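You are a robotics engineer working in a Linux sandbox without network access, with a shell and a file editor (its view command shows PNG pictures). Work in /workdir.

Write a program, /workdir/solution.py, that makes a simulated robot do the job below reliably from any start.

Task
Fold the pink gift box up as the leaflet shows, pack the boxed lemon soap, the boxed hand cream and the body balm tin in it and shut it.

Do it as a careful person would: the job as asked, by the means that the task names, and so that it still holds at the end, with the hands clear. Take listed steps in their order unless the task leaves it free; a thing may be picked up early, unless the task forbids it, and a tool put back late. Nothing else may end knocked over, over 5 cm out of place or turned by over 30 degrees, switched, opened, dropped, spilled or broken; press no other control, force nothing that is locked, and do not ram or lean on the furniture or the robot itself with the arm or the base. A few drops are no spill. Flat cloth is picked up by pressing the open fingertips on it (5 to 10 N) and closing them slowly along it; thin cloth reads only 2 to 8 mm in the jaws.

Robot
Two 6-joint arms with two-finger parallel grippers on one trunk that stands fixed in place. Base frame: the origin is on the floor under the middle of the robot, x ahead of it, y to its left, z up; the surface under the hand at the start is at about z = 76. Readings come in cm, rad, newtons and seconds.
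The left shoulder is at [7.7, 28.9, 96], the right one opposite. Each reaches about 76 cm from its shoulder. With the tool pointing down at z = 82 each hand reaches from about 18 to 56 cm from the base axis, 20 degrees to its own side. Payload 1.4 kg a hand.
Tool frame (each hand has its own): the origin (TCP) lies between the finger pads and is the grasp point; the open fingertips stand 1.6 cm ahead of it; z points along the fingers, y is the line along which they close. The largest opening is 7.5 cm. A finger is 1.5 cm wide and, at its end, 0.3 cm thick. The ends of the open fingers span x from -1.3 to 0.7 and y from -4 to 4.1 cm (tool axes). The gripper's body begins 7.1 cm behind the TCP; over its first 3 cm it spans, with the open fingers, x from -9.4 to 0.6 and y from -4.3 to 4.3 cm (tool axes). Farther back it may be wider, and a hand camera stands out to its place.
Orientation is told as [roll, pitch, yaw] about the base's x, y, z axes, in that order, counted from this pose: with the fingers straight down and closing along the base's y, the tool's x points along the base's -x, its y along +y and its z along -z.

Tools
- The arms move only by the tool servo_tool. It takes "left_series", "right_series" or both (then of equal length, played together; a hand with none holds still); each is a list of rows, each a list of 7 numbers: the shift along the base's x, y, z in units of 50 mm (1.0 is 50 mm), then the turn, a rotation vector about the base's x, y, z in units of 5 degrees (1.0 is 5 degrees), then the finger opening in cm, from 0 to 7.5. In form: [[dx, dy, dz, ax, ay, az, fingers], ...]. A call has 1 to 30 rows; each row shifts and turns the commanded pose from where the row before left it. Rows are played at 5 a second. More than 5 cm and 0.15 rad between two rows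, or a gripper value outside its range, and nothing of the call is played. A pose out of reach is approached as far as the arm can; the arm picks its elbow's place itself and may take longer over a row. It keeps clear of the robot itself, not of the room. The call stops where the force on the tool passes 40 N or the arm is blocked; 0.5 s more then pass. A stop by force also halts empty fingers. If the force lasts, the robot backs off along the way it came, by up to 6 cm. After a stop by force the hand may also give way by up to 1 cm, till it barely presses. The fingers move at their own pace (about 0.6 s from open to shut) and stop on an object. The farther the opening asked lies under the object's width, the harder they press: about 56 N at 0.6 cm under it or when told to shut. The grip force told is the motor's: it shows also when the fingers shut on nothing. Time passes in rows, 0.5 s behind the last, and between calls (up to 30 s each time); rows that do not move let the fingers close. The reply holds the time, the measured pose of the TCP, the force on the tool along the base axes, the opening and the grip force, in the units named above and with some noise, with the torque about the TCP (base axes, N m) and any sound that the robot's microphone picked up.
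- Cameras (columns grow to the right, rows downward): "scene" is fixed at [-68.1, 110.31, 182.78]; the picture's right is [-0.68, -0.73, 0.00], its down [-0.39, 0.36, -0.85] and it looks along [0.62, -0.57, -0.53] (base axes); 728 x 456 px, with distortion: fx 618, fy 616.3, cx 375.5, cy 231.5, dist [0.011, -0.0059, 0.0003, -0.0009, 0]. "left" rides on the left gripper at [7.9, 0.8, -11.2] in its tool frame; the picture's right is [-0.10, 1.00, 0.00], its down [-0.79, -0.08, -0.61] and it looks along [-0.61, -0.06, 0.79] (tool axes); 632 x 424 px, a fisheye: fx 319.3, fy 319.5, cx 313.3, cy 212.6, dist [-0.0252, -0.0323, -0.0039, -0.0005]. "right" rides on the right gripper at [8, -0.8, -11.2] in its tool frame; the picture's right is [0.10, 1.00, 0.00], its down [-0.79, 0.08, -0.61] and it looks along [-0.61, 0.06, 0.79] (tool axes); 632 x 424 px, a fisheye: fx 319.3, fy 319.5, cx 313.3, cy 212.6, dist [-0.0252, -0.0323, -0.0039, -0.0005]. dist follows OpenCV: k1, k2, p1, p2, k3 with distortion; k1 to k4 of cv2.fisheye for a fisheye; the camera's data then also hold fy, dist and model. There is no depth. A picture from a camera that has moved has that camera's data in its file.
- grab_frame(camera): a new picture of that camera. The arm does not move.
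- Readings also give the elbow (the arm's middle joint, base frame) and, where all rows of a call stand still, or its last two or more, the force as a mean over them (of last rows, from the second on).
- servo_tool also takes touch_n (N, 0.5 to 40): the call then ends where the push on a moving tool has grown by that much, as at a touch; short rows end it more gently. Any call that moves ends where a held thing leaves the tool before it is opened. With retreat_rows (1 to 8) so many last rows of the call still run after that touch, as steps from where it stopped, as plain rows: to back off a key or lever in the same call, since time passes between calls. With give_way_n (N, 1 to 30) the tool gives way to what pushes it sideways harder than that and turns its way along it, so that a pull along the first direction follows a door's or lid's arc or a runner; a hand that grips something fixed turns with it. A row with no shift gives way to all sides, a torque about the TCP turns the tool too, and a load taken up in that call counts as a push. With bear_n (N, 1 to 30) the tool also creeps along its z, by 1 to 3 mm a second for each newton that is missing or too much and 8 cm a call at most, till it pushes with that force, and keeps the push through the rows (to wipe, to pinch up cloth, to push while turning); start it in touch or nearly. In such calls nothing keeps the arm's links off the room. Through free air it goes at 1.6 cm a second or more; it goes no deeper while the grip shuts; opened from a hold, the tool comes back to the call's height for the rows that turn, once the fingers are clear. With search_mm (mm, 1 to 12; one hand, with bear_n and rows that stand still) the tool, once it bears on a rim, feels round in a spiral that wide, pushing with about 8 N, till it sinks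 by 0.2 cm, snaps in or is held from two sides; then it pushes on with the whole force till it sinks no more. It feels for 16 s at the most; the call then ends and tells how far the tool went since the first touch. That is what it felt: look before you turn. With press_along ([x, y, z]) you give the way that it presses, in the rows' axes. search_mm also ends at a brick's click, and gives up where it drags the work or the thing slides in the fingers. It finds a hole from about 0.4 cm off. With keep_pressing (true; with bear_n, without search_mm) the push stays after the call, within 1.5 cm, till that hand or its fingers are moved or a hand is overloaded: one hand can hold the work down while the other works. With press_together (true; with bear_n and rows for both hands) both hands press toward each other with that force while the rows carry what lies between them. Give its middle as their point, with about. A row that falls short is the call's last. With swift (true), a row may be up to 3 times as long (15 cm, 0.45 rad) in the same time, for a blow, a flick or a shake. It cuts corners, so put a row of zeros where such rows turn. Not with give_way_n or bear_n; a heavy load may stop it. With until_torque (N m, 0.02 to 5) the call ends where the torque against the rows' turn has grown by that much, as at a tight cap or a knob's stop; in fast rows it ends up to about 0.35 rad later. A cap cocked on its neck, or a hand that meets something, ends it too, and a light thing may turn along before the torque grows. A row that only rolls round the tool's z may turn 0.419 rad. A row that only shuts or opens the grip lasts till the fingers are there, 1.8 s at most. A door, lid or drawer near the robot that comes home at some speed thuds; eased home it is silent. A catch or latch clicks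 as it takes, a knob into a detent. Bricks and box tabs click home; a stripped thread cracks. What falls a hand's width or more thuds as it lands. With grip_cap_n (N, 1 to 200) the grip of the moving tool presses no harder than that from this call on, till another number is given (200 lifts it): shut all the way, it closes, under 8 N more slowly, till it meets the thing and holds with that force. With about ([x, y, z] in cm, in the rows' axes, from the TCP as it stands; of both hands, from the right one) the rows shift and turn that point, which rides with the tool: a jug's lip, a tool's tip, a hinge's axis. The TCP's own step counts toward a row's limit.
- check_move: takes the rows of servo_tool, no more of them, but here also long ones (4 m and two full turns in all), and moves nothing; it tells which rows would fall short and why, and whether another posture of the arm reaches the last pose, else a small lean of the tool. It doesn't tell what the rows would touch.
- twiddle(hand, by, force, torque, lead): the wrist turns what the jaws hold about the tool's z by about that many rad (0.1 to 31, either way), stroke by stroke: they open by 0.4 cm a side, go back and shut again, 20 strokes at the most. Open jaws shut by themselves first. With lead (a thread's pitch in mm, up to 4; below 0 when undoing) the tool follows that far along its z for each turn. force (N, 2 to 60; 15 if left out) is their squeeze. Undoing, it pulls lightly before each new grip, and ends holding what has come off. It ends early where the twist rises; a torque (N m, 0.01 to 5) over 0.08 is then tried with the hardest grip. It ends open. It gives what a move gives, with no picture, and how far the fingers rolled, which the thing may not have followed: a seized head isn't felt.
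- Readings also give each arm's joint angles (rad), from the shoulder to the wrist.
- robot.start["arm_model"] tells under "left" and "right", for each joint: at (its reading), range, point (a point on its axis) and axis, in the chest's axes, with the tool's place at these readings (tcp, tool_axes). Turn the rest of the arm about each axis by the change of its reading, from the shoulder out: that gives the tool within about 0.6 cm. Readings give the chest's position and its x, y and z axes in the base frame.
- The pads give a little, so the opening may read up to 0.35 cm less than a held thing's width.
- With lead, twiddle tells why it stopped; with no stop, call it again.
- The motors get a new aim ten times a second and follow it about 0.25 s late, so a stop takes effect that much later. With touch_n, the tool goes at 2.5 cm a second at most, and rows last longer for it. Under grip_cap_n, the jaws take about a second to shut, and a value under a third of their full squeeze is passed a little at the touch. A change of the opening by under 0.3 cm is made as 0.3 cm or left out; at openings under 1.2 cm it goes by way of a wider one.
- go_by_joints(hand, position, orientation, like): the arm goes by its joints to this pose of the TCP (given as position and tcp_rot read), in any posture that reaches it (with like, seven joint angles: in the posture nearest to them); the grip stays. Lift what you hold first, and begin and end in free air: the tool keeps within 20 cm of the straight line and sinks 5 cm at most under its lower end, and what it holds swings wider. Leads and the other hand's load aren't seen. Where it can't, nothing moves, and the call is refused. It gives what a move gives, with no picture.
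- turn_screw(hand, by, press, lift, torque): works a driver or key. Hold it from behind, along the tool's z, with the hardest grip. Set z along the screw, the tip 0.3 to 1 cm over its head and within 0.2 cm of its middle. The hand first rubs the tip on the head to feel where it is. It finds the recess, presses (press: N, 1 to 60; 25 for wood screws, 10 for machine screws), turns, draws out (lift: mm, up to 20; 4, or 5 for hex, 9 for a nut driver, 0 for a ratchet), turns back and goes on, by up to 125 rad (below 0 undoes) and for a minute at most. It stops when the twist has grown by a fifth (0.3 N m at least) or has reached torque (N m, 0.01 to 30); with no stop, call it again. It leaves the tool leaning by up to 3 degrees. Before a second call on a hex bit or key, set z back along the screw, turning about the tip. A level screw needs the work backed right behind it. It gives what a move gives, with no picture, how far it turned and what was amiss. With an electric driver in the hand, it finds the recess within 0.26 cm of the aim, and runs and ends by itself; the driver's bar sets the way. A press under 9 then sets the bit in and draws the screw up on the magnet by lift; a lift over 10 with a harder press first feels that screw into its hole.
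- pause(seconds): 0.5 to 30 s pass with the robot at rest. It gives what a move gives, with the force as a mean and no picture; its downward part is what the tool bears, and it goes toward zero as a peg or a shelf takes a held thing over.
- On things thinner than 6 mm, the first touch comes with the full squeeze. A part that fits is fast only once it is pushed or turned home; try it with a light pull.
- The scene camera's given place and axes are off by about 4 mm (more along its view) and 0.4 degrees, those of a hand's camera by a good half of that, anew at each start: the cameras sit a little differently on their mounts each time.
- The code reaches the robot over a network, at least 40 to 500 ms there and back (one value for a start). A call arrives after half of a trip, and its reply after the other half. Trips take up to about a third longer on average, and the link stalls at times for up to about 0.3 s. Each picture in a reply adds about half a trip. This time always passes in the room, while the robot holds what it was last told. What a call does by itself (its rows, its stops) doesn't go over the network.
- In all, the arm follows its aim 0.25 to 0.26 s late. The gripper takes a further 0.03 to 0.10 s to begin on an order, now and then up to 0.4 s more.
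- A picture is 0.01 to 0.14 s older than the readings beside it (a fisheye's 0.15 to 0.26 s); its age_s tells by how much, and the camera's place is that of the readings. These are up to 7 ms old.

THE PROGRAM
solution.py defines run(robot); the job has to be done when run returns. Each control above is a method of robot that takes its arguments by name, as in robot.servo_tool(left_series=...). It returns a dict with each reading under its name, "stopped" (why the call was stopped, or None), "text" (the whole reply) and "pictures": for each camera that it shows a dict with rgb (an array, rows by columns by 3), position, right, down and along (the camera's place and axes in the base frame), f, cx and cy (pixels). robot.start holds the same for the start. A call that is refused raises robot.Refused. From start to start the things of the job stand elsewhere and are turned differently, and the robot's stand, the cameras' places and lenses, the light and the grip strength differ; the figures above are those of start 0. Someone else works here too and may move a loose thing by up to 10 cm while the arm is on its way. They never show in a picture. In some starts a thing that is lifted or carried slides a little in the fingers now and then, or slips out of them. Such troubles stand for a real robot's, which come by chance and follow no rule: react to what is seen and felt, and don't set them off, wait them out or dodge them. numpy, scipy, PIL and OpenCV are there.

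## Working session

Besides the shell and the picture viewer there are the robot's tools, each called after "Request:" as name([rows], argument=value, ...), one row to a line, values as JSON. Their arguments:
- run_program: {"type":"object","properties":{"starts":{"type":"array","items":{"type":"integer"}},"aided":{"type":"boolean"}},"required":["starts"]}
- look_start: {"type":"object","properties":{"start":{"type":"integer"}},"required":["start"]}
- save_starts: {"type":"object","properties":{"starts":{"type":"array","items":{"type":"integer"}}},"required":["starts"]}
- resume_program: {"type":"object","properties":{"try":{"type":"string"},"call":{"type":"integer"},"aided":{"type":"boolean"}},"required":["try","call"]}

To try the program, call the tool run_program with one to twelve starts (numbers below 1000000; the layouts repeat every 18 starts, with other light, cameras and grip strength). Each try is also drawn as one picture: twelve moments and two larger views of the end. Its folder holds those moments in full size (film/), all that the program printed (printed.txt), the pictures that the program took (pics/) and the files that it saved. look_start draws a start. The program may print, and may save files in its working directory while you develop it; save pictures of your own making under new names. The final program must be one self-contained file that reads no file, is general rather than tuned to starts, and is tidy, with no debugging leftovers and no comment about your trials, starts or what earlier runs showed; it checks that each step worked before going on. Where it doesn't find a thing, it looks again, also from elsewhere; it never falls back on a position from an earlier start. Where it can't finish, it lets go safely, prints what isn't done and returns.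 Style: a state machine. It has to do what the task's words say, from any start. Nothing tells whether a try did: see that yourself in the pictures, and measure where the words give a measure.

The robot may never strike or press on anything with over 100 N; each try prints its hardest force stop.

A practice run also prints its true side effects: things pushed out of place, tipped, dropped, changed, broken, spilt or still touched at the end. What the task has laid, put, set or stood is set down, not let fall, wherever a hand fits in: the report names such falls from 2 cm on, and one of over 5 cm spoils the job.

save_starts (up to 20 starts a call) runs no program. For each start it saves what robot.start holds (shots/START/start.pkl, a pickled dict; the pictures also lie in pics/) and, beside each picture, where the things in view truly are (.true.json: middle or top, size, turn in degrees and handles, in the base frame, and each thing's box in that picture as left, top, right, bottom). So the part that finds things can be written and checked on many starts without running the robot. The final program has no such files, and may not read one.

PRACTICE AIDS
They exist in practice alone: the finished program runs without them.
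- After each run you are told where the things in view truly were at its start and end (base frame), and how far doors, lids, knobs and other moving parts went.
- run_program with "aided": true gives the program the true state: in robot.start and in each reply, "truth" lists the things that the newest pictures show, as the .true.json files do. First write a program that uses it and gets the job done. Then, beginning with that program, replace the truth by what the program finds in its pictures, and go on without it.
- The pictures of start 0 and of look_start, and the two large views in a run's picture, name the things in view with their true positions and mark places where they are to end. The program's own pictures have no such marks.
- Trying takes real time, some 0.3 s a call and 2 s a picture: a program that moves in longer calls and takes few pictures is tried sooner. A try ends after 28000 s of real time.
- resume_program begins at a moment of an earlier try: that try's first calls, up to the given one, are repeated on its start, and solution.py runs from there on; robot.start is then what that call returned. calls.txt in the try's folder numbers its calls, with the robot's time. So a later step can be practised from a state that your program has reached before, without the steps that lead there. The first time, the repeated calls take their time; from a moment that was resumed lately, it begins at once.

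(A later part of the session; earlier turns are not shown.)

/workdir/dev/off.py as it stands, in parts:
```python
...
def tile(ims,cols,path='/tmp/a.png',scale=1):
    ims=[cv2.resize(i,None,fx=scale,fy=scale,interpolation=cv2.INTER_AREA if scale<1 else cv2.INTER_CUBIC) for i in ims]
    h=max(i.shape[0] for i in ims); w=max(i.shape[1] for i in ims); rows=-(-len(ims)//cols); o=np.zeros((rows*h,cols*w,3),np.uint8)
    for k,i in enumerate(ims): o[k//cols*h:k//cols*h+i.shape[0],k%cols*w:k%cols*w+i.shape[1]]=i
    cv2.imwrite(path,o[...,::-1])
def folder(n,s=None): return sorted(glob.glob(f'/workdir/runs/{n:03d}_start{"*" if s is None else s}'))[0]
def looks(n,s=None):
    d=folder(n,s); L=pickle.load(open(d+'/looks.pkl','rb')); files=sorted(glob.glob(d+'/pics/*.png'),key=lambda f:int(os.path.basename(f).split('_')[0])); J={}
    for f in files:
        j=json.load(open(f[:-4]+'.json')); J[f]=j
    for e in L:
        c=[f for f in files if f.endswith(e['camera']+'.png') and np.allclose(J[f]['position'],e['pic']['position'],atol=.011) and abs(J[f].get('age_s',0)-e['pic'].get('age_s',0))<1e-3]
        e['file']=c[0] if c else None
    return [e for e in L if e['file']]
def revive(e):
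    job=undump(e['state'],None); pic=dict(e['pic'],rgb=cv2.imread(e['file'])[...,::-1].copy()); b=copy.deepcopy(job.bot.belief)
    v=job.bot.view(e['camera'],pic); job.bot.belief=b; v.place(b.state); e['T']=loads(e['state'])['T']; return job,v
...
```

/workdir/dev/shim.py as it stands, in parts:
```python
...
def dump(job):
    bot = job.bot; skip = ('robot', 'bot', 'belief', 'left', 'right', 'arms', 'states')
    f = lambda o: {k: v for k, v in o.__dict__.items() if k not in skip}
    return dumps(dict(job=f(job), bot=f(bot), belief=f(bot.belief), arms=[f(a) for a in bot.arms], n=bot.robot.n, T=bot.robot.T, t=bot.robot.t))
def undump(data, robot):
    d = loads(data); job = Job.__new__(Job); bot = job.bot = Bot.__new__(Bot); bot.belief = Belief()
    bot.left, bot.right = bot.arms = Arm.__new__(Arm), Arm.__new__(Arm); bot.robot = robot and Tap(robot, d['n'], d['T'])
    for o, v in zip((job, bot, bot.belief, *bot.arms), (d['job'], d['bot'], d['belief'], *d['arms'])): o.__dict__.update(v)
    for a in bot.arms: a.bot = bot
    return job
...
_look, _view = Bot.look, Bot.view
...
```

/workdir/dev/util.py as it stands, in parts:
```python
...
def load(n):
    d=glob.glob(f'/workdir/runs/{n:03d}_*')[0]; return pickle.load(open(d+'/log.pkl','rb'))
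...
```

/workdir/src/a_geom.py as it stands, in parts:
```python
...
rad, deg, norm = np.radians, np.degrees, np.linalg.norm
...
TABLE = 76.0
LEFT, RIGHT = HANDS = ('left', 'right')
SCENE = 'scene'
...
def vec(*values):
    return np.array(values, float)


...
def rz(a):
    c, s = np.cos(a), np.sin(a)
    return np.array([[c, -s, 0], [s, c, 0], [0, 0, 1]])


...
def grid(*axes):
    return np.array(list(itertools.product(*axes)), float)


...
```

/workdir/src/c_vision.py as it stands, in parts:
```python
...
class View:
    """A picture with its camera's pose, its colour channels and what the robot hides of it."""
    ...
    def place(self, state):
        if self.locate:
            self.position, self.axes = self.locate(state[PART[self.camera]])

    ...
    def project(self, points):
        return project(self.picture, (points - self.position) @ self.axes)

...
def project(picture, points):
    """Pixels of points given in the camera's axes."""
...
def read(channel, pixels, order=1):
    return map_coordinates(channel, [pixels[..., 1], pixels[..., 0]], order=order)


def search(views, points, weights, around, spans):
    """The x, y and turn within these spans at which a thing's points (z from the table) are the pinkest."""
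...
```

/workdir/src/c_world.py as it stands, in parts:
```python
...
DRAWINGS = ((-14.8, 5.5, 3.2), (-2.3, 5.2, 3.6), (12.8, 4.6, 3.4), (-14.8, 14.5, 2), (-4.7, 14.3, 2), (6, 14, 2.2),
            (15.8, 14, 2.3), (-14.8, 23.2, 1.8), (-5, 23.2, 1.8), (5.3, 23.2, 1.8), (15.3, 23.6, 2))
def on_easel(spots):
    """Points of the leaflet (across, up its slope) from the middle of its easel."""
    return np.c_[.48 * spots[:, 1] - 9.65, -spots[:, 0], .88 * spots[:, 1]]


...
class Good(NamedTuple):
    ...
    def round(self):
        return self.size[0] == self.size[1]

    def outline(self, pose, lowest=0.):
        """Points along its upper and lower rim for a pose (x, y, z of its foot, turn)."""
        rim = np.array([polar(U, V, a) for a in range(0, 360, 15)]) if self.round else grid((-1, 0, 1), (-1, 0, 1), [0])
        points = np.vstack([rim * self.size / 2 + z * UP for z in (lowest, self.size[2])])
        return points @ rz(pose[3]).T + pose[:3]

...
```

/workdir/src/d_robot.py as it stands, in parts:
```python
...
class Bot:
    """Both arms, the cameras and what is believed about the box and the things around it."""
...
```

Request:
run_program(starts=[0,1,3,7,9,12], aided=true)

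```text
start 0: the program ran to its end; ended at 48 s after 16 calls; force stops 0; side effects: none; picture: runs/057_start0/film.png
truly, at the start (base frame, cm): pink gift box middle [43.7, -10.3, 76.1], turned 151.0 degrees; boxed lemon soap middle [68.1, -18.4, 78.3], turned 91.0 degrees; pink gift box inside top [43.7, -10.4, 76.3], turned 151.0 degrees; boxed hand cream middle [68.4, -4.4, 78.3], turned 91.0 degrees; body balm tin middle [68.7, 8.0, 78.2], turned 89.0 degrees; pink gift box lid middle [33.0, -29.4, 76.1], turned to -0.0 degrees (shut 90.0, open 0.0); pink gift box back wall middle [38.2, -20.0, 76.1], turned to -0.0 degrees (shut 90.0, open 0.0); pink gift box right front ear middle [39.1, 5.3, 76.1], turned to -0.0 degrees (shut 90.0, open 0.0); pink gift box right lid wing middle [23.5, -24.4, 76.1], turned to 0.0 degrees (shut 90.0, open 0.0); pink gift box left lid wing middle [42.1, -34.9, 76.1], turned to 0.0 degrees (shut 90.0, open 0.0); pink gift box right back ear middle [28.1, -14.2, 76.1], turned to 0.0 degrees (shut 90.0, open 0.0); pink gift box left back ear middle [48.4, -25.7, 76.1], turned to 0.0 degrees (shut 90.0, open 0.0); pink gift box lid flap middle [27.9, -38.3, 76.1], turned to 0.0 degrees (shut 90.0, open 0.0); pink gift box right side middle [33.5, -4.5, 76.1], turned to 0.0 degrees (shut 90.0, open 0.0); pink gift box front wall middle [49.3, -0.5, 76.1], turned to -0.0 degrees (shut 90.0, open 0.0); pink gift box wall top middle [50.7, 2.0, 76.1], turned to -0.0 degrees (shut 90.0, open 0.0)
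truly, at the end (base frame, cm): pink gift box middle [43.7, -10.3, 76.1], turned 151.0 degrees; boxed lemon soap middle [68.1, -18.4, 78.3], turned 91.0 degrees; pink gift box inside top [43.7, -10.4, 76.3], turned 151.0 degrees; boxed hand cream middle [68.4, -4.4, 78.3], turned 91.0 degrees; body balm tin middle [68.7, 8.0, 78.2], turned 89.0 degrees; pink gift box right back ear middle [28.1, -14.2, 76.1], turned to 0.0 degrees (shut 90.0, open 0.0); pink gift box right side middle [33.5, -4.5, 76.1], turned to 0.0 degrees (shut 90.0, open 0.0); pink gift box back wall middle [38.2, -20.0, 76.1], turned to -0.0 degrees (shut 90.0, open 0.0); pink gift box right lid wing middle [23.5, -24.4, 76.1], turned to 0.0 degrees (shut 90.0, open 0.0); pink gift box lid middle [33.0, -29.4, 76.1], turned to -0.0 degrees (shut 90.0, open 0.0); pink gift box right front ear middle [39.1, 5.3, 76.1], turned to -0.0 degrees (shut 90.0, open 0.0); pink gift box left back ear middle [48.4, -25.7, 76.1], turned to 0.0 degrees (shut 90.0, open 0.0); pink gift box front wall middle [49.3, -0.5, 76.1], turned to -0.0 degrees (shut 90.0, open 0.0); pink gift box left side middle [53.9, -16.0, 76.1], turned to 0.0 degrees (shut 90.0, open 0.0); pink gift box wall top middle [50.7, 2.0, 76.1], turned to -0.0 degrees (shut 90.0, open 0.0); pink gift box left lid wing middle [42.1, -34.9, 76.1], turned to 0.0 degrees (shut 90.0, open 0.0)
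truly, parts that move: pink gift box lid turns from 90 (shut) to 0 (open) degrees: -0 at the start, -0 to -0 on the way, -0 at the end; pink gift box back wall turns from 90 (shut) to 0 (open) degrees: -0 at the start, -0 to -0 on the way, -0 at the end; pink gift box right front ear turns from 90 (shut) to 0 (open) degrees: -0 at the start, -0 to -0 on the way, -0 at the end; pink gift box right lid wing turns from 90 (shut) to 0 (open) degrees: 0 at the start, 0 to 0 on the way, 0 at the end; pink gift box left lid wing turns from 90 (shut) to 0 (open) degrees: 0 at the start, 0 to 0 on the way, 0 at the end; pink gift box right back ear turns from 90 (shut) to 0 (open) degrees: 0 at the start, 0 to 0 on the way, 0 at the end; pink gift box left back ear turns from 90 (shut) to 0 (open) degrees: 0 at the start, 0 to 0 on the way, 0 at the end; pink gift box lid flap turns from 90 (shut) to 0 (open) degrees: 0 at the start, 0 to 0 on the way, 0 at the end

start 1: the program ran to its end; ended at 44 s after 16 calls; force stops 0; side effects: none; picture: runs/057_start1/film.png
truly, at the start (base frame, cm): pink gift box middle [25.4, -6.9, 76.1], turned 172.0 degrees; boxed lemon soap middle [49.9, 7.8, 78.3], turned -89.0 degrees; pink gift box inside top [25.3, -7.1, 76.3], turned 172.0 degrees; boxed hand cream middle [49.7, -6.2, 78.3], turned -89.0 degrees; body balm tin middle [49.4, -18.7, 78.2], turned -91.0 degrees; pink gift box left back ear middle [35.3, -19.6, 76.1], turned to 0.0 degrees (shut 90.0, open 0.0); pink gift box left lid wing middle [32.7, -30.5, 76.1], turned to 0.0 degrees (shut 90.0, open 0.0); pink gift box back wall middle [23.7, -18.0, 76.1], turned to -0.0 degrees (shut 90.0, open 0.0); pink gift box inner wall middle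 [27.8, 9.9, 76.1], turned to -0.0 degrees (shut 90.0, open 0.0); pink gift box wall top middle [27.4, 7.1, 76.1], turned to -0.0 degrees (shut 90.0, open 0.0); pink gift box front wall middle [27.0, 4.2, 76.1], turned to -0.0 degrees (shut 90.0, open 0.0); pink gift box left side middle [37.0, -8.6, 76.1], turned to 0.0 degrees (shut 90.0, open 0.0); pink gift box lid middle [22.2, -28.6, 76.1], turned to -0.0 degrees (shut 90.0, open 0.0); pink gift box right front ear middle [15.4, 5.9, 76.1], turned to -0.0 degrees (shut 90.0, open 0.0); pink gift box left front ear middle [38.6, 2.6, 76.1], turned to -0.0 degrees (shut 90.0, open 0.0); pink gift box lid flap middle [20.7, -38.7, 76.1], turned to 0.0 degrees (shut 90.0, open 0.0)
truly, at the end (base frame, cm): pink gift box middle [25.4, -6.9, 76.1], turned 172.0 degrees; boxed lemon soap middle [49.9, 7.8, 78.3], turned -89.0 degrees; pink gift box inside top [25.3, -7.1, 76.3], turned 172.0 degrees; boxed hand cream middle [49.7, -6.2, 78.3], turned -89.0 degrees; body balm tin middle [49.4, -18.7, 78.2], turned -91.0 degrees; pink gift box left side middle [37.0, -8.6, 76.1], turned to 0.0 degrees (shut 90.0, open 0.0); pink gift box left back ear middle [35.3, -19.6, 76.1], turned to 0.0 degrees (shut 90.0, open 0.0); pink gift box back wall middle [23.7, -18.0, 76.1], turned to -0.0 degrees (shut 90.0, open 0.0); pink gift box left front ear middle [38.6, 2.6, 76.1], turned to -0.0 degrees (shut 90.0, open 0.0); pink gift box front wall middle [27.0, 4.2, 76.1], turned to -0.0 degrees (shut 90.0, open 0.0); pink gift box left lid wing middle [32.7, -30.5, 76.1], turned to 0.0 degrees (shut 90.0, open 0.0); pink gift box lid middle [22.2, -28.6, 76.1], turned to -0.0 degrees (shut 90.0, open 0.0); pink gift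 box right side middle [13.8, -5.2, 76.1], turned to 0.0 degrees (shut 90.0, open 0.0); gift board middle [49.7, -4.7, 76.5], turned -91.0 degrees; pink gift box wall top middle [27.4, 7.1, 76.1], turned to -0.0 degrees (shut 90.0, open 0.0); pink gift box inner wall middle [27.8, 9.9, 76.1], turned to -0.0 degrees (shut 90.0, open 0.0)
truly, parts that move: pink gift box left back ear turns from 90 (shut) to 0 (open) degrees: 0 at the start, 0 to 0 on the way, 0 at the end; pink gift box left lid wing turns from 90 (shut) to 0 (open) degrees: 0 at the start, 0 to 0 on the way, 0 at the end; pink gift box back wall turns from 90 (shut) to 0 (open) degrees: -0 at the start, -0 to -0 on the way, -0 at the end; pink gift box inner wall turns from 90 (shut) to 0 (open) degrees: -0 at the start, -0 to -0 on the way, -0 at the end; pink gift box wall top turns from 90 (shut) to 0 (open) degrees: -0 at the start, -0 to -0 on the way, -0 at the end; pink gift box front wall turns from 90 (shut) to 0 (open) degrees: -0 at the start, -0 to -0 on the way, -0 at the end; pink gift box left side turns from 90 (shut) to 0 (open) degrees: 0 at the start, 0 to 0 on the way, 0 at the end; pink gift box lid turns from 90 (shut) to 0 (open) degrees: -0 at the start, -0 to -0 on the way, -0 at the end

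start 3: the program ran to its end; ended at 47 s after 16 calls; force stops 0; side effects: none; picture: runs/057_start3/film.png
truly, at the start (base frame, cm): pink gift box middle [26.9, 4.2, 76.1], turned -155.0 degrees; boxed lemon soap middle [50.9, 14.9, 78.3], turned -80.0 degrees; pink gift box inside top [27.0, 4.0, 76.3], turned -155.0 degrees; boxed hand cream middle [52.8, 1.1, 78.3], turned -80.0 degrees; body balm tin middle [54.4, -11.3, 78.2], turned -82.0 degrees; pink gift box left front ear middle [32.9, 19.3, 76.1], turned to -0.0 degrees (shut 90.0, open 0.0); pink gift box lid middle [36.1, -15.7, 76.1], turned to 0.0 degrees (shut 90.0, open 0.0); pink gift box back wall middle [31.6, -6.0, 76.1], turned to -0.0 degrees (shut 90.0, open 0.0); pink gift box front wall middle [22.2, 14.4, 76.1], turned to -0.0 degrees (shut 90.0, open 0.0); pink gift box wall top middle [21.0, 17.0, 76.1], turned to -0.0 degrees (shut 90.0, open 0.0); pink gift box right lid wing middle [26.6, -20.5, 76.1], turned to 0.0 degrees (shut 90.0, open 0.0); pink gift box right back ear middle [21.0, -10.9, 76.1], turned to 0.0 degrees (shut 90.0, open 0.0); pink gift box left side middle [37.6, 9.1, 76.1], turned to 0.0 degrees (shut 90.0, open 0.0); pink gift box inner wall middle [19.8, 19.6, 76.1], turned to -0.0 degrees (shut 90.0, open 0.0); pink gift box left lid wing middle [46.0, -11.6, 76.1], turned to 0.0 degrees (shut 90.0, open 0.0); pink gift box left back ear middle [42.2, -1.1, 76.1], turned to 0.0 degrees (shut 90.0, open 0.0)
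truly, at the end (base frame, cm): pink gift box middle [26.9, 4.2, 76.1], turned -155.0 degrees; boxed lemon soap middle [50.9, 14.9, 78.3], turned -80.0 degrees; pink gift box inside top [27.0, 4.0, 76.3], turned -155.0 degrees; boxed hand cream middle [52.8, 1.1, 78.3], turned -80.0 degrees; body balm tin middle [54.4, -11.3, 78.2], turned -82.0 degrees; pink gift box back wall middle [31.6, -6.0, 76.1], turned to -0.0 degrees (shut 90.0, open 0.0); pink gift box left back ear middle [42.2, -1.1, 76.1], turned to 0.0 degrees (shut 90.0, open 0.0); pink gift box right back ear middle [21.0, -10.9, 76.1], turned to 0.0 degrees (shut 90.0, open 0.0); pink gift box lid middle [36.1, -15.7, 76.1], turned to 0.0 degrees (shut 90.0, open 0.0); pink gift box left side middle [37.6, 9.1, 76.1], turned to 0.0 degrees (shut 90.0, open 0.0); pink gift box right side middle [16.3, -0.7, 76.1], turned to 0.0 degrees (shut 90.0, open 0.0); pink gift box left lid wing middle [46.0, -11.6, 76.1], turned to 0.0 degrees (shut 90.0, open 0.0); pink gift box right lid wing middle [26.6, -20.5, 76.1], turned to 0.0 degrees (shut 90.0, open 0.0); pink gift box inner wall middle [19.8, 19.6, 76.1], turned to -0.0 degrees (shut 90.0, open 0.0); pink gift box wall top middle [21.0, 17.0, 76.1], turned to -0.0 degrees (shut 90.0, open 0.0); pink gift box front wall middle [22.2, 14.4, 76.1], turned to -0.0 degrees (shut 90.0, open 0.0)
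truly, parts that move: pink gift box left front ear turns from 90 (shut) to 0 (open) degrees: -0 at the start, -0 to -0 on the way, -0 at the end; pink gift box lid turns from 90 (shut) to 0 (open) degrees: 0 at the start, 0 to 0 on the way, 0 at the end; pink gift box back wall turns from 90 (shut) to 0 (open) degrees: -0 at the start, -0 to -0 on the way, -0 at the end; pink gift box front wall turns from 90 (shut) to 0 (open) degrees: -0 at the start, -0 to -0 on the way, -0 at the end; pink gift box wall top turns from 90 (shut) to 0 (open) degrees: -0 at the start, -0 to -0 on the way, -0 at the end; pink gift box right lid wing turns from 90 (shut) to 0 (open) degrees: 0 at the start, 0 to 0 on the way, 0 at the end; pink gift box right back ear turns from 90 (shut) to 0 (open) degrees: 0 at the start, 0 to 0 on the way, 0 at the end; pink gift box left side turns from 90 (shut) to 0 (open) degrees: 0 at the start, 0 to 0 on the way, 0 at the end

start 7: the program ran to its end; ended at 46 s after 16 calls; force stops 0; side effects: none; picture: runs/057_start7/film.png
truly, at the start (base frame, cm): pink gift box middle [31.6, 9.5, 76.1], turned -171.0 degrees; boxed lemon soap middle [56.9, 21.0, 78.3], turned -89.0 degrees; pink gift box inside top [31.7, 9.3, 76.3], turned -171.0 degrees; boxed hand cream middle [56.7, 7.0, 78.3], turned -89.0 degrees; body balm tin middle [56.5, -5.5, 78.2], turned -91.0 degrees; pink gift box right back ear middle [21.9, -3.4, 76.1], turned to 0.0 degrees (shut 90.0, open 0.0); pink gift box right lid wing middle [24.8, -14.2, 76.1], turned to 0.0 degrees (shut 90.0, open 0.0); pink gift box inner wall middle [28.9, 26.2, 76.1], turned to -0.0 degrees (shut 90.0, open 0.0); pink gift box wall top middle [29.3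, 23.4, 76.1], turned to -0.0 degrees (shut 90.0, open 0.0); pink gift box left front ear middle [41.3, 22.5, 76.1], turned to -0.0 degrees (shut 90.0, open 0.0); pink gift box back wall middle [33.5, -1.6, 76.1], turned to -0.0 degrees (shut 90.0, open 0.0); pink gift box front wall middle [29.8, 20.6, 76.1], turned to -0.0 degrees (shut 90.0, open 0.0); pink gift box lid middle [35.2, -12.1, 76.1], turned to 0.0 degrees (shut 90.0, open 0.0); pink gift box right side middle [20.1, 7.6, 76.1], turned to 0.0 degrees (shut 90.0, open 0.0); pink gift box lid flap middle [36.9, -22.2, 76.1], turned to 0.0 degrees (shut 90.0, open 0.0); pink gift box left side middle [43.2, 11.4, 76.1], turned to 0.0 degrees (shut 90.0, open 0.0)
truly, at the end (base frame, cm): pink gift box middle [31.6, 9.5, 76.1], turned -171.0 degrees; boxed lemon soap middle [56.9, 21.0, 78.3], turned -89.0 degrees; pink gift box inside top [31.7, 9.3, 76.3], turned -171.0 degrees; boxed hand cream middle [56.7, 7.0, 78.3], turned -89.0 degrees; body balm tin middle [56.5, -5.5, 78.2], turned -91.0 degrees; pink gift box back wall middle [33.5, -1.6, 76.1], turned to -0.0 degrees (shut 90.0, open 0.0); pink gift box right back ear middle [21.9, -3.4, 76.1], turned to 0.0 degrees (shut 90.0, open 0.0); pink gift box lid middle [35.2, -12.1, 76.1], turned to 0.0 degrees (shut 90.0, open 0.0); pink gift box right lid wing middle [24.8, -14.2, 76.1], turned to 0.0 degrees (shut 90.0, open 0.0); pink gift box left back ear middle [45.0, 0.4, 76.1], turned to 0.0 degrees (shut 90.0, open 0.0); pink gift box right side middle [20.1, 7.6, 76.1], turned to 0.0 degrees (shut 90.0, open 0.0); pink gift box left lid wing middle [45.8, -10.7, 76.1], turned to 0.0 degrees (shut 90.0, open 0.0); pink gift box left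 side middle [43.2, 11.4, 76.1], turned to 0.0 degrees (shut 90.0, open 0.0); pink gift box right front ear middle [18.3, 18.7, 76.1], turned to -0.0 degrees (shut 90.0, open 0.0); pink gift box front wall middle [29.8, 20.6, 76.1], turned to -0.0 degrees (shut 90.0, open 0.0); pink gift box wall top middle [29.3, 23.4, 76.1], turned to -0.0 degrees (shut 90.0, open 0.0)
truly, parts that move: pink gift box right back ear turns from 90 (shut) to 0 (open) degrees: 0 at the start, 0 to 0 on the way, 0 at the end; pink gift box right lid wing turns from 90 (shut) to 0 (open) degrees: 0 at the start, 0 to 0 on the way, 0 at the end; pink gift box inner wall turns from 90 (shut) to 0 (open) degrees: -0 at the start, -0 to -0 on the way, -0 at the end; pink gift box wall top turns from 90 (shut) to 0 (open) degrees: -0 at the start, -0 to -0 on the way, -0 at the end; pink gift box left front ear turns from 90 (shut) to 0 (open) degrees: -0 at the start, -0 to -0 on the way, -0 at the end; pink gift box back wall turns from 90 (shut) to 0 (open) degrees: -0 at the start, -0 to -0 on the way, -0 at the end; pink gift box front wall turns from 90 (shut) to 0 (open) degrees: -0 at the start, -0 to -0 on the way, -0 at the end; pink gift box lid turns from 90 (shut) to 0 (open) degrees: 0 at the start, 0 to 0 on the way, 0 at the end

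start 9: the program ran to its end; ended at 42 s after 16 calls; force stops 0; side effects: none; picture: runs/057_start9/film.png
truly, at the start (base frame, cm): pink gift box middle [26.3, 5.5, 76.1], turned -175.0 degrees; boxed lemon soap middle [49.7, -7.5, 78.3], turned 83.0 degrees; pink gift box inside top [26.3, 5.3, 76.3], turned -175.0 degrees; boxed hand cream middle [52.0, 6.3, 78.3], turned 83.0 degrees; body balm tin middle [54.0, 18.7, 78.2], turned 81.0 degrees; pink gift box back wall middle [27.2, -5.7, 76.1], turned to -0.0 degrees (shut 90.0, open 0.0); pink gift box inner wall middle [24.9, 22.4, 76.1], turned to -0.0 degrees (shut 90.0, open 0.0); pink gift box lid middle [28.1, -16.4, 76.1], turned to 0.0 degrees (shut 90.0, open 0.0); pink gift box left front ear middle [37.0, 17.7, 76.1], turned to -0.0 degrees (shut 90.0, open 0.0); pink gift box wall top middle [25.1, 19.6, 76.1], turned to -0.0 degrees (shut 90.0, open 0.0); pink gift box front wall middle [25.3, 16.7, 76.1], turned to -0.0 degrees (shut 90.0, open 0.0); pink gift box right back ear middle [15.6, -6.6, 76.1], turned to 0.0 degrees (shut 90.0, open 0.0); pink gift box left back ear middle [38.9, -4.7, 76.1], turned to 0.0 degrees (shut 90.0, open 0.0); pink gift box right lid wing middle [17.5, -17.6, 76.1], turned to 0.0 degrees (shut 90.0, open 0.0); pink gift box left lid wing middle [38.8, -15.8, 76.1], turned to 0.0 degrees (shut 90.0, open 0.0); pink gift box right side middle [14.6, 4.5, 76.1], turned to 0.0 degrees (shut 90.0, open 0.0)
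truly, at the end (base frame, cm): pink gift box middle [26.3, 5.5, 76.1], turned -175.0 degrees; boxed lemon soap middle [49.7, -7.5, 78.3], turned 83.0 degrees; pink gift box inside top [26.3, 5.3, 76.3], turned -175.0 degrees; boxed hand cream middle [52.0, 6.3, 78.3], turned 83.0 degrees; body balm tin middle [54.0, 18.7, 78.2], turned 81.0 degrees; pink gift box back wall middle [27.2, -5.7, 76.1], turned to -0.0 degrees (shut 90.0, open 0.0); pink gift box left back ear middle [38.9, -4.7, 76.1], turned to 0.0 degrees (shut 90.0, open 0.0); pink gift box left side middle [38.0, 6.5, 76.1], turned to 0.0 degrees (shut 90.0, open 0.0); pink gift box lid middle [28.1, -16.4, 76.1], turned to 0.0 degrees (shut 90.0, open 0.0); pink gift box left lid wing middle [38.8, -15.8, 76.1], turned to 0.0 degrees (shut 90.0, open 0.0); pink gift box right back ear middle [15.6, -6.6, 76.1], turned to 0.0 degrees (shut 90.0, open 0.0); pink gift box right side middle [14.6, 4.5, 76.1], turned to 0.0 degrees (shut 90.0, open 0.0); pink gift box wall top middle [25.1, 19.6, 76.1], turned to -0.0 degrees (shut 90.0, open 0.0); pink gift box inner wall middle [24.9, 22.4, 76.1], turned to -0.0 degrees (shut 90.0, open 0.0); pink gift box front wall middle [25.3, 16.7, 76.1], turned to -0.0 degrees (shut 90.0, open 0.0); pink gift box right lid wing middle [17.5, -17.6, 76.1], turned to 0.0 degrees (shut 90.0, open 0.0)
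truly, parts that move: pink gift box back wall turns from 90 (shut) to 0 (open) degrees: -0 at the start, -0 to -0 on the way, -0 at the end; pink gift box inner wall turns from 90 (shut) to 0 (open) degrees: -0 at the start, -0 to -0 on the way, -0 at the end; pink gift box lid turns from 90 (shut) to 0 (open) degrees: 0 at the start, 0 to 0 on the way, 0 at the end; pink gift box left front ear turns from 90 (shut) to 0 (open) degrees: -0 at the start, -0 to -0 on the way, -0 at the end; pink gift box wall top turns from 90 (shut) to 0 (open) degrees: -0 at the start, -0 to -0 on the way, -0 at the end; pink gift box front wall turns from 90 (shut) to 0 (open) degrees: -0 at the start, -0 to -0 on the way, -0 at the end; pink gift box right back ear turns from 90 (shut) to 0 (open) degrees: 0 at the start, 0 to 0 on the way, 0 at the end; pink gift box left back ear turns from 90 (shut) to 0 (open) degrees: 0 at the start, 0 to 0 on the way, 0 at the end

start 12: the program ran to its end; ended at 45 s after 16 calls; force stops 0; side effects: none; picture: runs/057_start12/film.png
truly, at the start (base frame, cm): pink gift box middle [33.8, -4.4, 76.1], turned 158.0 degrees; boxed lemon soap middle [54.6, -5.2, 78.3], turned -90.0 degrees; pink gift box inside top [33.7, -4.5, 76.3], turned 158.0 degrees; boxed hand cream middle [54.1, -19.2, 78.3], turned -90.0 degrees; body balm tin middle [53.6, -31.7, 78.2], turned -92.0 degrees; pink gift box left lid wing middle [35.2, -29.0, 76.1], turned to 0.0 degrees (shut 90.0, open 0.0); pink gift box left back ear middle [40.4, -19.2, 76.1], turned to 0.0 degrees (shut 90.0, open 0.0); pink gift box lid middle [25.5, -24.6, 76.1], turned to 0.0 degrees (shut 90.0, open 0.0); pink gift box back wall middle [29.5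, -14.8, 76.1], turned to -0.0 degrees (shut 90.0, open 0.0); pink gift box right front ear middle [27.3, 10.5, 76.1], turned to -0.0 degrees (shut 90.0, open 0.0); pink gift box right side middle [23.0, 0.1, 76.1], turned to 0.0 degrees (shut 90.0, open 0.0); pink gift box lid flap middle [21.6, -34.1, 76.1], turned to 0.0 degrees (shut 90.0, open 0.0); pink gift box front wall middle [38.1, 6.0, 76.1], turned to -0.0 degrees (shut 90.0, open 0.0); pink gift box wall top middle [39.2, 8.7, 76.1], turned to -0.0 degrees (shut 90.0, open 0.0); pink gift box left side middle [44.6, -8.8, 76.1], turned to 0.0 degrees (shut 90.0, open 0.0); pink gift box inner wall middle [40.3, 11.3, 76.1], turned to -0.0 degrees (shut 90.0, open 0.0)
truly, at the end (base frame, cm): pink gift box middle [33.8, -4.4, 76.1], turned 158.0 degrees; boxed lemon soap middle [54.6, -5.2, 78.3], turned -90.0 degrees; pink gift box inside top [33.7, -4.5, 76.3], turned 158.0 degrees; boxed hand cream middle [54.1, -19.2, 78.3], turned -90.0 degrees; body balm tin middle [53.6, -31.7, 78.2], turned -92.0 degrees; pink gift box back wall middle [29.5, -14.8, 76.1], turned to -0.0 degrees (shut 90.0, open 0.0); pink gift box left back ear middle [40.4, -19.2, 76.1], turned to 0.0 degrees (shut 90.0, open 0.0); pink gift box right back ear middle [18.7, -10.2, 76.1], turned to 0.0 degrees (shut 90.0, open 0.0); pink gift box lid middle [25.5, -24.6, 76.1], turned to 0.0 degrees (shut 90.0, open 0.0); pink gift box left side middle [44.6, -8.8, 76.1], turned to 0.0 degrees (shut 90.0, open 0.0); pink gift box right side middle [23.0, 0.1, 76.1], turned to 0.0 degrees (shut 90.0, open 0.0); pink gift box left lid wing middle [35.2, -29.0, 76.1], turned to 0.0 degrees (shut 90.0, open 0.0); pink gift box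 right lid wing middle [15.5, -20.9, 76.1], turned to 0.0 degrees (shut 90.0, open 0.0); pink gift box front wall middle [38.1, 6.0, 76.1], turned to -0.0 degrees (shut 90.0, open 0.0); pink gift box right front ear middle [27.3, 10.5, 76.1], turned to -0.0 degrees (shut 90.0, open 0.0); pink gift box left front ear middle [48.9, 1.6, 76.1], turned to -0.0 degrees (shut 90.0, open 0.0)
truly, parts that move: pink gift box left lid wing turns from 90 (shut) to 0 (open) degrees: 0 at the start, 0 to 0 on the way, 0 at the end; pink gift box left back ear turns from 90 (shut) to 0 (open) degrees: 0 at the start, 0 to 0 on the way, 0 at the end; pink gift box lid turns from 90 (shut) to 0 (open) degrees: 0 at the start, 0 to 0 on the way, 0 at the end; pink gift box back wall turns from 90 (shut) to 0 (open) degrees: -0 at the start, -0 to -0 on the way, -0 at the end; pink gift box right front ear turns from 90 (shut) to 0 (open) degrees: -0 at the start, -0 to -0 on the way, -0 at the end; pink gift box right side turns from 90 (shut) to 0 (open) degrees: 0 at the start, 0 to 0 on the way, 0 at the end; pink gift box lid flap turns from 90 (shut) to 0 (open) degrees: 0 at the start, 0 to 0 on the way, 0 at the end; pink gift box front wall turns from 90 (shut) to 0 (open) degrees: -0 at the start, -0 to -0 on the way, -0 at the end
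```

```bash
cd /workdir/runs; for s in 0 1 3 7 9 12; do echo "-- $s"; cat 057_start$s/log.txt | cut -c1-110; done
```

```text
-- 0
## SURVEY @0 t0  [ 43.7 -10.3 -29. ]
  look@0 l 222/226 s3 e[1.1 0.3 1.6]? 
  look@0 r 164/167 s3 e[ 0.2  0.  -0. ]? 
  look@2 l 97/99 s4 e[ 0.2  0.1 -0.4] 
  leaflet (array([46.2, 24. ]), array([31.7, 63.4]))
  look@5 l 141/145 s2 e[ 0.1  0.1 -0.8] 
  look@7 l 93/95 s1 e[ 0.1  0.1 -0.8] 
  look@9 l 120/123 s1 e[ 0.1  0.1 -0.7] 
  look@12 r 149/151 s2 e[ 0.1  0.2 -0.5] 
  look@14 r 128/139 s2 e[ 0.1  0.2 -0.6] 
  look@16 r 120/127 s1 e[ 0.1  0.2 -0.6] 
  good hand cream [73.5 -5.2 74.4 89.8] [68.4, -4.4, 78.3] 91.0 0
  good body balm tin [69.1  8.2 76.9 -1.6] [68.7, 8.0, 78.2] 89.0 0
  good lemon soap [ 68.5 -18.6  76.5  91.8] [68.1, -18.4, 78.3] 91.0 0
## SIDES @16 t48  [ 43.7 -10.3 -29. ]
END SIDES calls 16 sim 48 real 30 
-- 1
## SURVEY @0 t0  [25.4 -6.9 -8. ]
  look@0 l 139/144 s1 e[ 0.3 -0.3  2.8]? 
  look@0 r 126/133 s3 e[-0.4 -0.1  0.7]? 
  look@2 l 47/48 s3 e[-0.5  0.3 -0.1] 
  leaflet (array([31. , 24.2]), array([31.7, 66.2]))
  look@5 l 97/98 s2 e[-0.6  0.4 -0.6] 
  look@7 l 66/71 s3 e[-0.4  0.4 -0.4] 
  look@9 l 99/105 s3 e[-0.4  0.4 -0.5] 
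  look@12 r 98/99 s4 e[-0.3  0.3 -0.1] 
  look@14 r 72/72 s0 e[-0.2  0.3 -0. ] 
  look@16 r 90/91 s2 e[-0.3  0.3 -0.2] 
  good hand cream [49.6 -6.1 76.8 91. ] [49.7, -6.2, 78.3] -89.0 0
  good body balm tin [ 49.1 -18.5  76.9  -0.8] [49.4, -18.7, 78.2] -91.0 0
  good lemon soap [49.7  8.  76.6 90.3] [49.9, 7.8, 78.3] -89.0 0
## SIDES @16 t44  [25.4 -6.9 -8. ]
END SIDES calls 16 sim 44 real 25 
-- 3
## SURVEY @0 t0  [26.9  4.2 25. ]
  look@0 l 179/183 s0 e[ 0.1 -0.2  1.1]? 
  look@0 r 167/168 s1 e[-0.1  0.   0.4]? 
  look@2 l 94/94 s2 e[-0.   0.2 -0.1] 
  leaflet (array([29.4, 29.9]), array([23.5, 71.5]))
  look@5 l 126/129 s1 e[-0.1  0.2 -0.6] 
  look@7 l 47/56 s2 e[ 0.   0.2 -0.7] 
  look@9 l 121/127 s1 e[ 0.   0.2 -0.6] 
  look@12 r 131/133 s3 e[ 0.   0.1 -0.3] 
  look@14 r 111/118 s1 e[-0.   0.1 -0.4] 
  look@16 r 142/144 s1 e[-0.1  0.2 -0.5] 
  good hand cream [ 53.3   0.7  76.5 101.6] [52.8, 1.1, 78.3] -80.0 0
  good body balm tin [ 54.3 -11.5  76.9  -7.7] [54.4, -11.3, 78.2] -82.0 0
  good lemon soap [50.9 14.8 76.6 99.4] [50.9, 14.9, 78.3] -80.0 0
## SIDES @16 t46  [26.9  4.2 25. ]
END SIDES calls 16 sim 46 real 26 
-- 7
## SURVEY @0 t0  [31.6  9.5  9. ]
  look@0 l 141/150 s1 e[-0.8  0.3 -0.7]? 
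  look@0 r 205/209 s2 e[-0.   0.2  1.2]? 
  look@2 l 102/103 s2 e[0.  0.2 1.1] 
  leaflet (array([37.3, 29.2]), array([33.6, 71.1]))
  look@5 l 134/137 s6 e[0.  0.2 0.5] 
  look@7 l 83/89 s3 e[0.1 0.1 0.5] 
  look@9 l 104/110 s2 e[0.2 0.1 0.4] 
  look@12 r 135/136 s1 e[0.2 0.  0.4] 
  look@14 r 105/115 s5 e[0.1 0.  0.2] 
  look@16 r 133/140 s1 e[0.  0.  0.2] 
  good hand cream [58.1  7.6 76.  91.4] [56.7, 7.0, 78.3] -89.0 0
  good body balm tin [56.5 -5.8 76.9  0.8] [56.5, -5.5, 78.2] -91.0 0
  good lemon soap [57.  20.7 76.5 88.6] [56.9, 21.0, 78.3] -89.0 0
## SIDES @16 t45  [31.6  9.5  9. ]
END SIDES calls 16 sim 45 real 29 
-- 9
## SURVEY @0 t0  [26.3  5.5  5. ]
  look@0 l 131/135 s2 e[-1.   0.1 -4.2]? 
  look@0 r 145/146 s6 e[-0.3  0.2 -2.5]? 
  look@2 l 76/77 s1 e[-0.3  0.2 -2.5] 
  leaflet (array([33.4, 26.9]), array([27.5, 68.5]))
  look@5 l 115/118 s2 e[-0.3 -0.  -1.8] 
  look@7 l 65/71 s0 e[-0.3 -0.  -1.8] 
  look@9 l 118/120 s10 e[-0.3 -0.1 -1. ] 
  look@12 r 120/120 s3 e[-0.3 -0.1 -0.5] 
  look@14 r 89/96 s3 e[-0.2 -0.2 -0.5] 
  look@16 r 98/106 s1 e[-0.2 -0.2 -0.5] 
  good hand cream [52.1  6.1 76.9 79.6] [52.0, 6.3, 78.3] 83.0 0
  good body balm tin [53.7 18.2 77.  -4.6] [54.0, 18.7, 78.2] 81.0 0
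  good lemon soap [49.4 -7.9 76.8 81.9] [49.7, -7.5, 78.3] 83.0 0
## SIDES @16 t42  [26.3  5.5  5. ]
END SIDES calls 16 sim 42 real 28 
-- 12
## SURVEY @0 t0  [ 33.8  -4.4 -22. ]
  look@0 l 195/213 s1 e[0.7 0.5 2.4]? 
  look@0 r 162/166 s2 e[ 0.1  0.1 -0.3]? 
  look@2 l 76/76 s4 e[ 0.   0.2 -0.3] 
  leaflet (array([24.9, 25. ]), array([32.1, 66.4]))
  look@5 l 118/120 s5 e[-0.   0.3 -0.8] 
  look@7 l 115/132 s1 e[ 0.   0.2 -0.8] 
  look@9 l 112/120 s3 e[ 0.   0.2 -0.8] 
  look@12 r 127/127 s2 e[ 0.   0.2 -0.5] 
  look@14 r 94/115 s1 e[ 0.   0.2 -0.6] 
  look@16 r 86/95 s1 e[ 0.   0.2 -0.6] 
  good hand cream [ 54.5 -19.4  76.7  93.6] [54.1, -19.2, 78.3] -90.0 0
  good body balm tin [ 53.4 -31.6  77.    9.1] [53.6, -31.7, 78.2] -92.0 0
  good lemon soap [54.6 -5.2 76.7 90.3] [54.6, -5.2, 78.3] -90.0 0
## SIDES @16 t44  [ 33.8  -4.4 -22. ]
END SIDES calls 16 sim 44 real 29 
```

```bash
cd /workdir/dev; cat > t12.py <<'E'
exec(open('off.py').read())
import sys
ims=[]
for s in map(int,sys.argv[2:]):
    n=int(sys.argv[1]); d=folder(n,s); L=looks(n,s); end=undump(open(d+'/end.pkl','rb').read(),None)
    leaf=end.bot.things['leaflet'][:,:3]; G=np.array([i for i in range(len(leaf)) if i>=352 or i%16 in (0,15) or i<16 or i>=336])
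    job,v=revive(L[2]); v.place(end.bot.belief.state)
    pic=dict(json.load(open(d+'/pics/000_scene.json')),rgb=cv2.imread(d+'/pics/000_scene.png')[...,::-1].copy())
    vs=View(SCENE,pic,np.ones(3),np.zeros((0,4)))
    for w in (vs,v):
        im=w.picture['rgb'].copy()
        for p in w.project(leaf[G]): cv2.circle(im,(int(p[0]),int(p[1])),2,(0,0,255),-1)
        for g,pose in end.goods.items():
            for p in w.project(g.outline(pose)): cv2.circle(im,(int(p[0]),int(p[1])),1,(255,0,0),-1)
        ims.append(im[:424,:632])
tile(ims,4,scale=.7)
E
python3 t12.py 57 0 1 3 7 9 12
```

```text
(no output)
```

View /tmp/a.png

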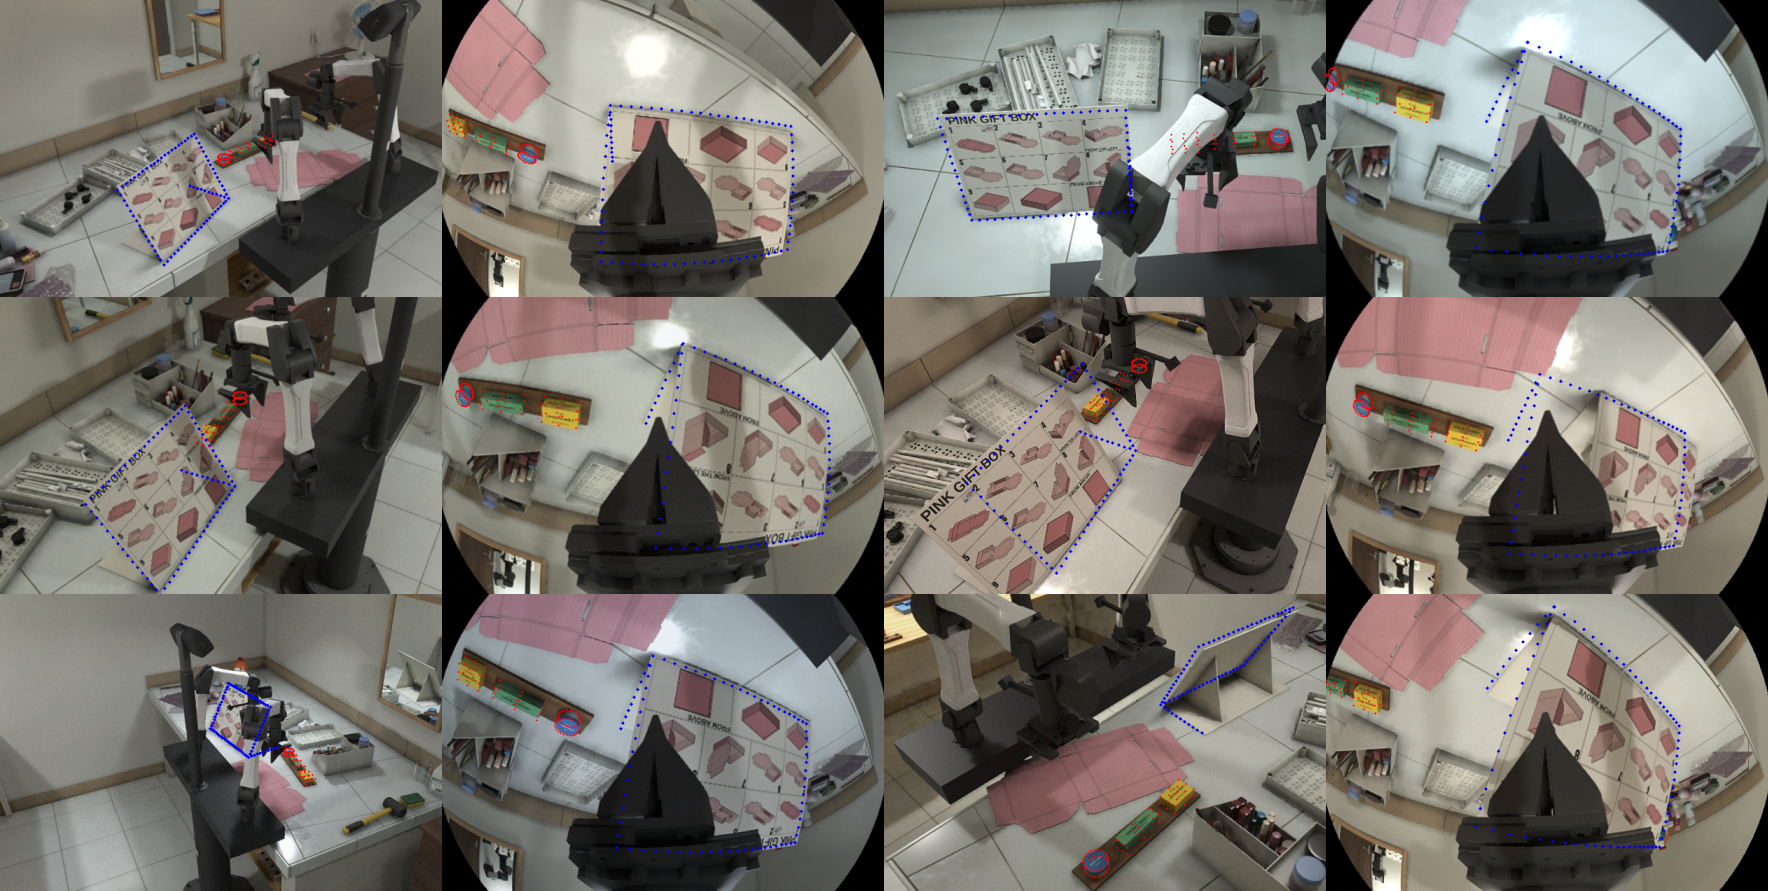

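```bash
cd /workdir/dev; cat > t13.py <<'E'
exec(open('off.py').read())
import sys,types
ims=[]; res={}
for s in range(18):
    st=pickle.load(open(f'/workdir/shots/{s}/start.pkl','rb')); bot=Bot(types.SimpleNamespace(start=st))
    views=[_view(bot,c,st['pictures'][c]) for c in (SCENE,LEFT,RIGHT)]
    spots = grid(np.arange(-20, 20.1, 1), np.arange(1, 28, 1.14))
    outside = np.min([norm(spots - (a, b), axis=1) - r for a, b, r in DRAWINGS], axis=0)
    weights = (outside < 0) / (outside < 0).sum() - (outside > 2) / (outside > 2).sum()
    t=time.time(); pose, score = search(views, on_easel(spots), weights, vec(44, 50, rad(10)), (18, 22, rad(36)))
    print(s,(pose*[1,1,57.3]).round(),'%.2f'%score,'%.1fs'%(time.time()-t),np.round(st['left_position'])); res[s]=list(pose*[1,1,57.3])
    pts=on_easel(np.array([(a,b) for a in np.linspace(-21,21,22) for b in np.linspace(0,30,16) if abs(a)==21 or b in(0,30)]))@rz(pose[2]).T+vec(*pose[:2],TABLE)
    im=views[0].picture['rgb'].copy()
    for p in views[0].project(pts): cv2.circle(im,(int(p[0]),int(p[1])),3,(0,0,255),-1)
    ims.append(im)
tile(ims,5,scale=.5); json.dump(res,open('leaflets.json','w'))
E
python3 t13.py
```

```text
0 [47. 48. 16.] 1.09 2.9s [31. 11. 97.]
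1 [41. 45. -2.] 0.81 2.9s [ 26.   8. 101.]
2 [45. 55. -2.] 0.61 2.8s [30. 14. 97.]
3 [36. 52.  7.] 1.16 2.8s [30. 16. 97.]
4 [ 50.  51. -17.] 0.41 2.7s [27.  6. 97.]
5 [46. 42. -2.] 0.52 2.9s [27.  3. 97.]
6 [44. 43. 16.] 1.05 2.9s [27.  6. 97.]
7 [45. 62. -2.] 1.33 3.1s [36. 28. 97.]
8 [50. 52. -2.] 0.85 2.9s [29. 16. 97.]
9 [41. 49.  1.] 0.46 3.0s [32. 23. 97.]
10 [43. 52.  7.] 0.83 2.8s [ 28.  17. 101.]
11 [39. 42. 13.] 1.23 3.0s [27.  4. 97.]
12 [36. 42. -8.] 0.50 2.9s [ 26.   6. 101.]
13 [42. 48.  1.] 1.25 2.8s [34. 19. 97.]
14 [ 45.  47. -14.] 0.51 2.7s [31. 12. 97.]
15 [47. 29.  4.] 0.36 2.8s [33. 21. 97.]
16 [45. 38.  7.] 0.92 2.8s [29. 41. 97.]
17 [45. 42. -8.] 0.50 2.9s [27.  4. 97.]
```

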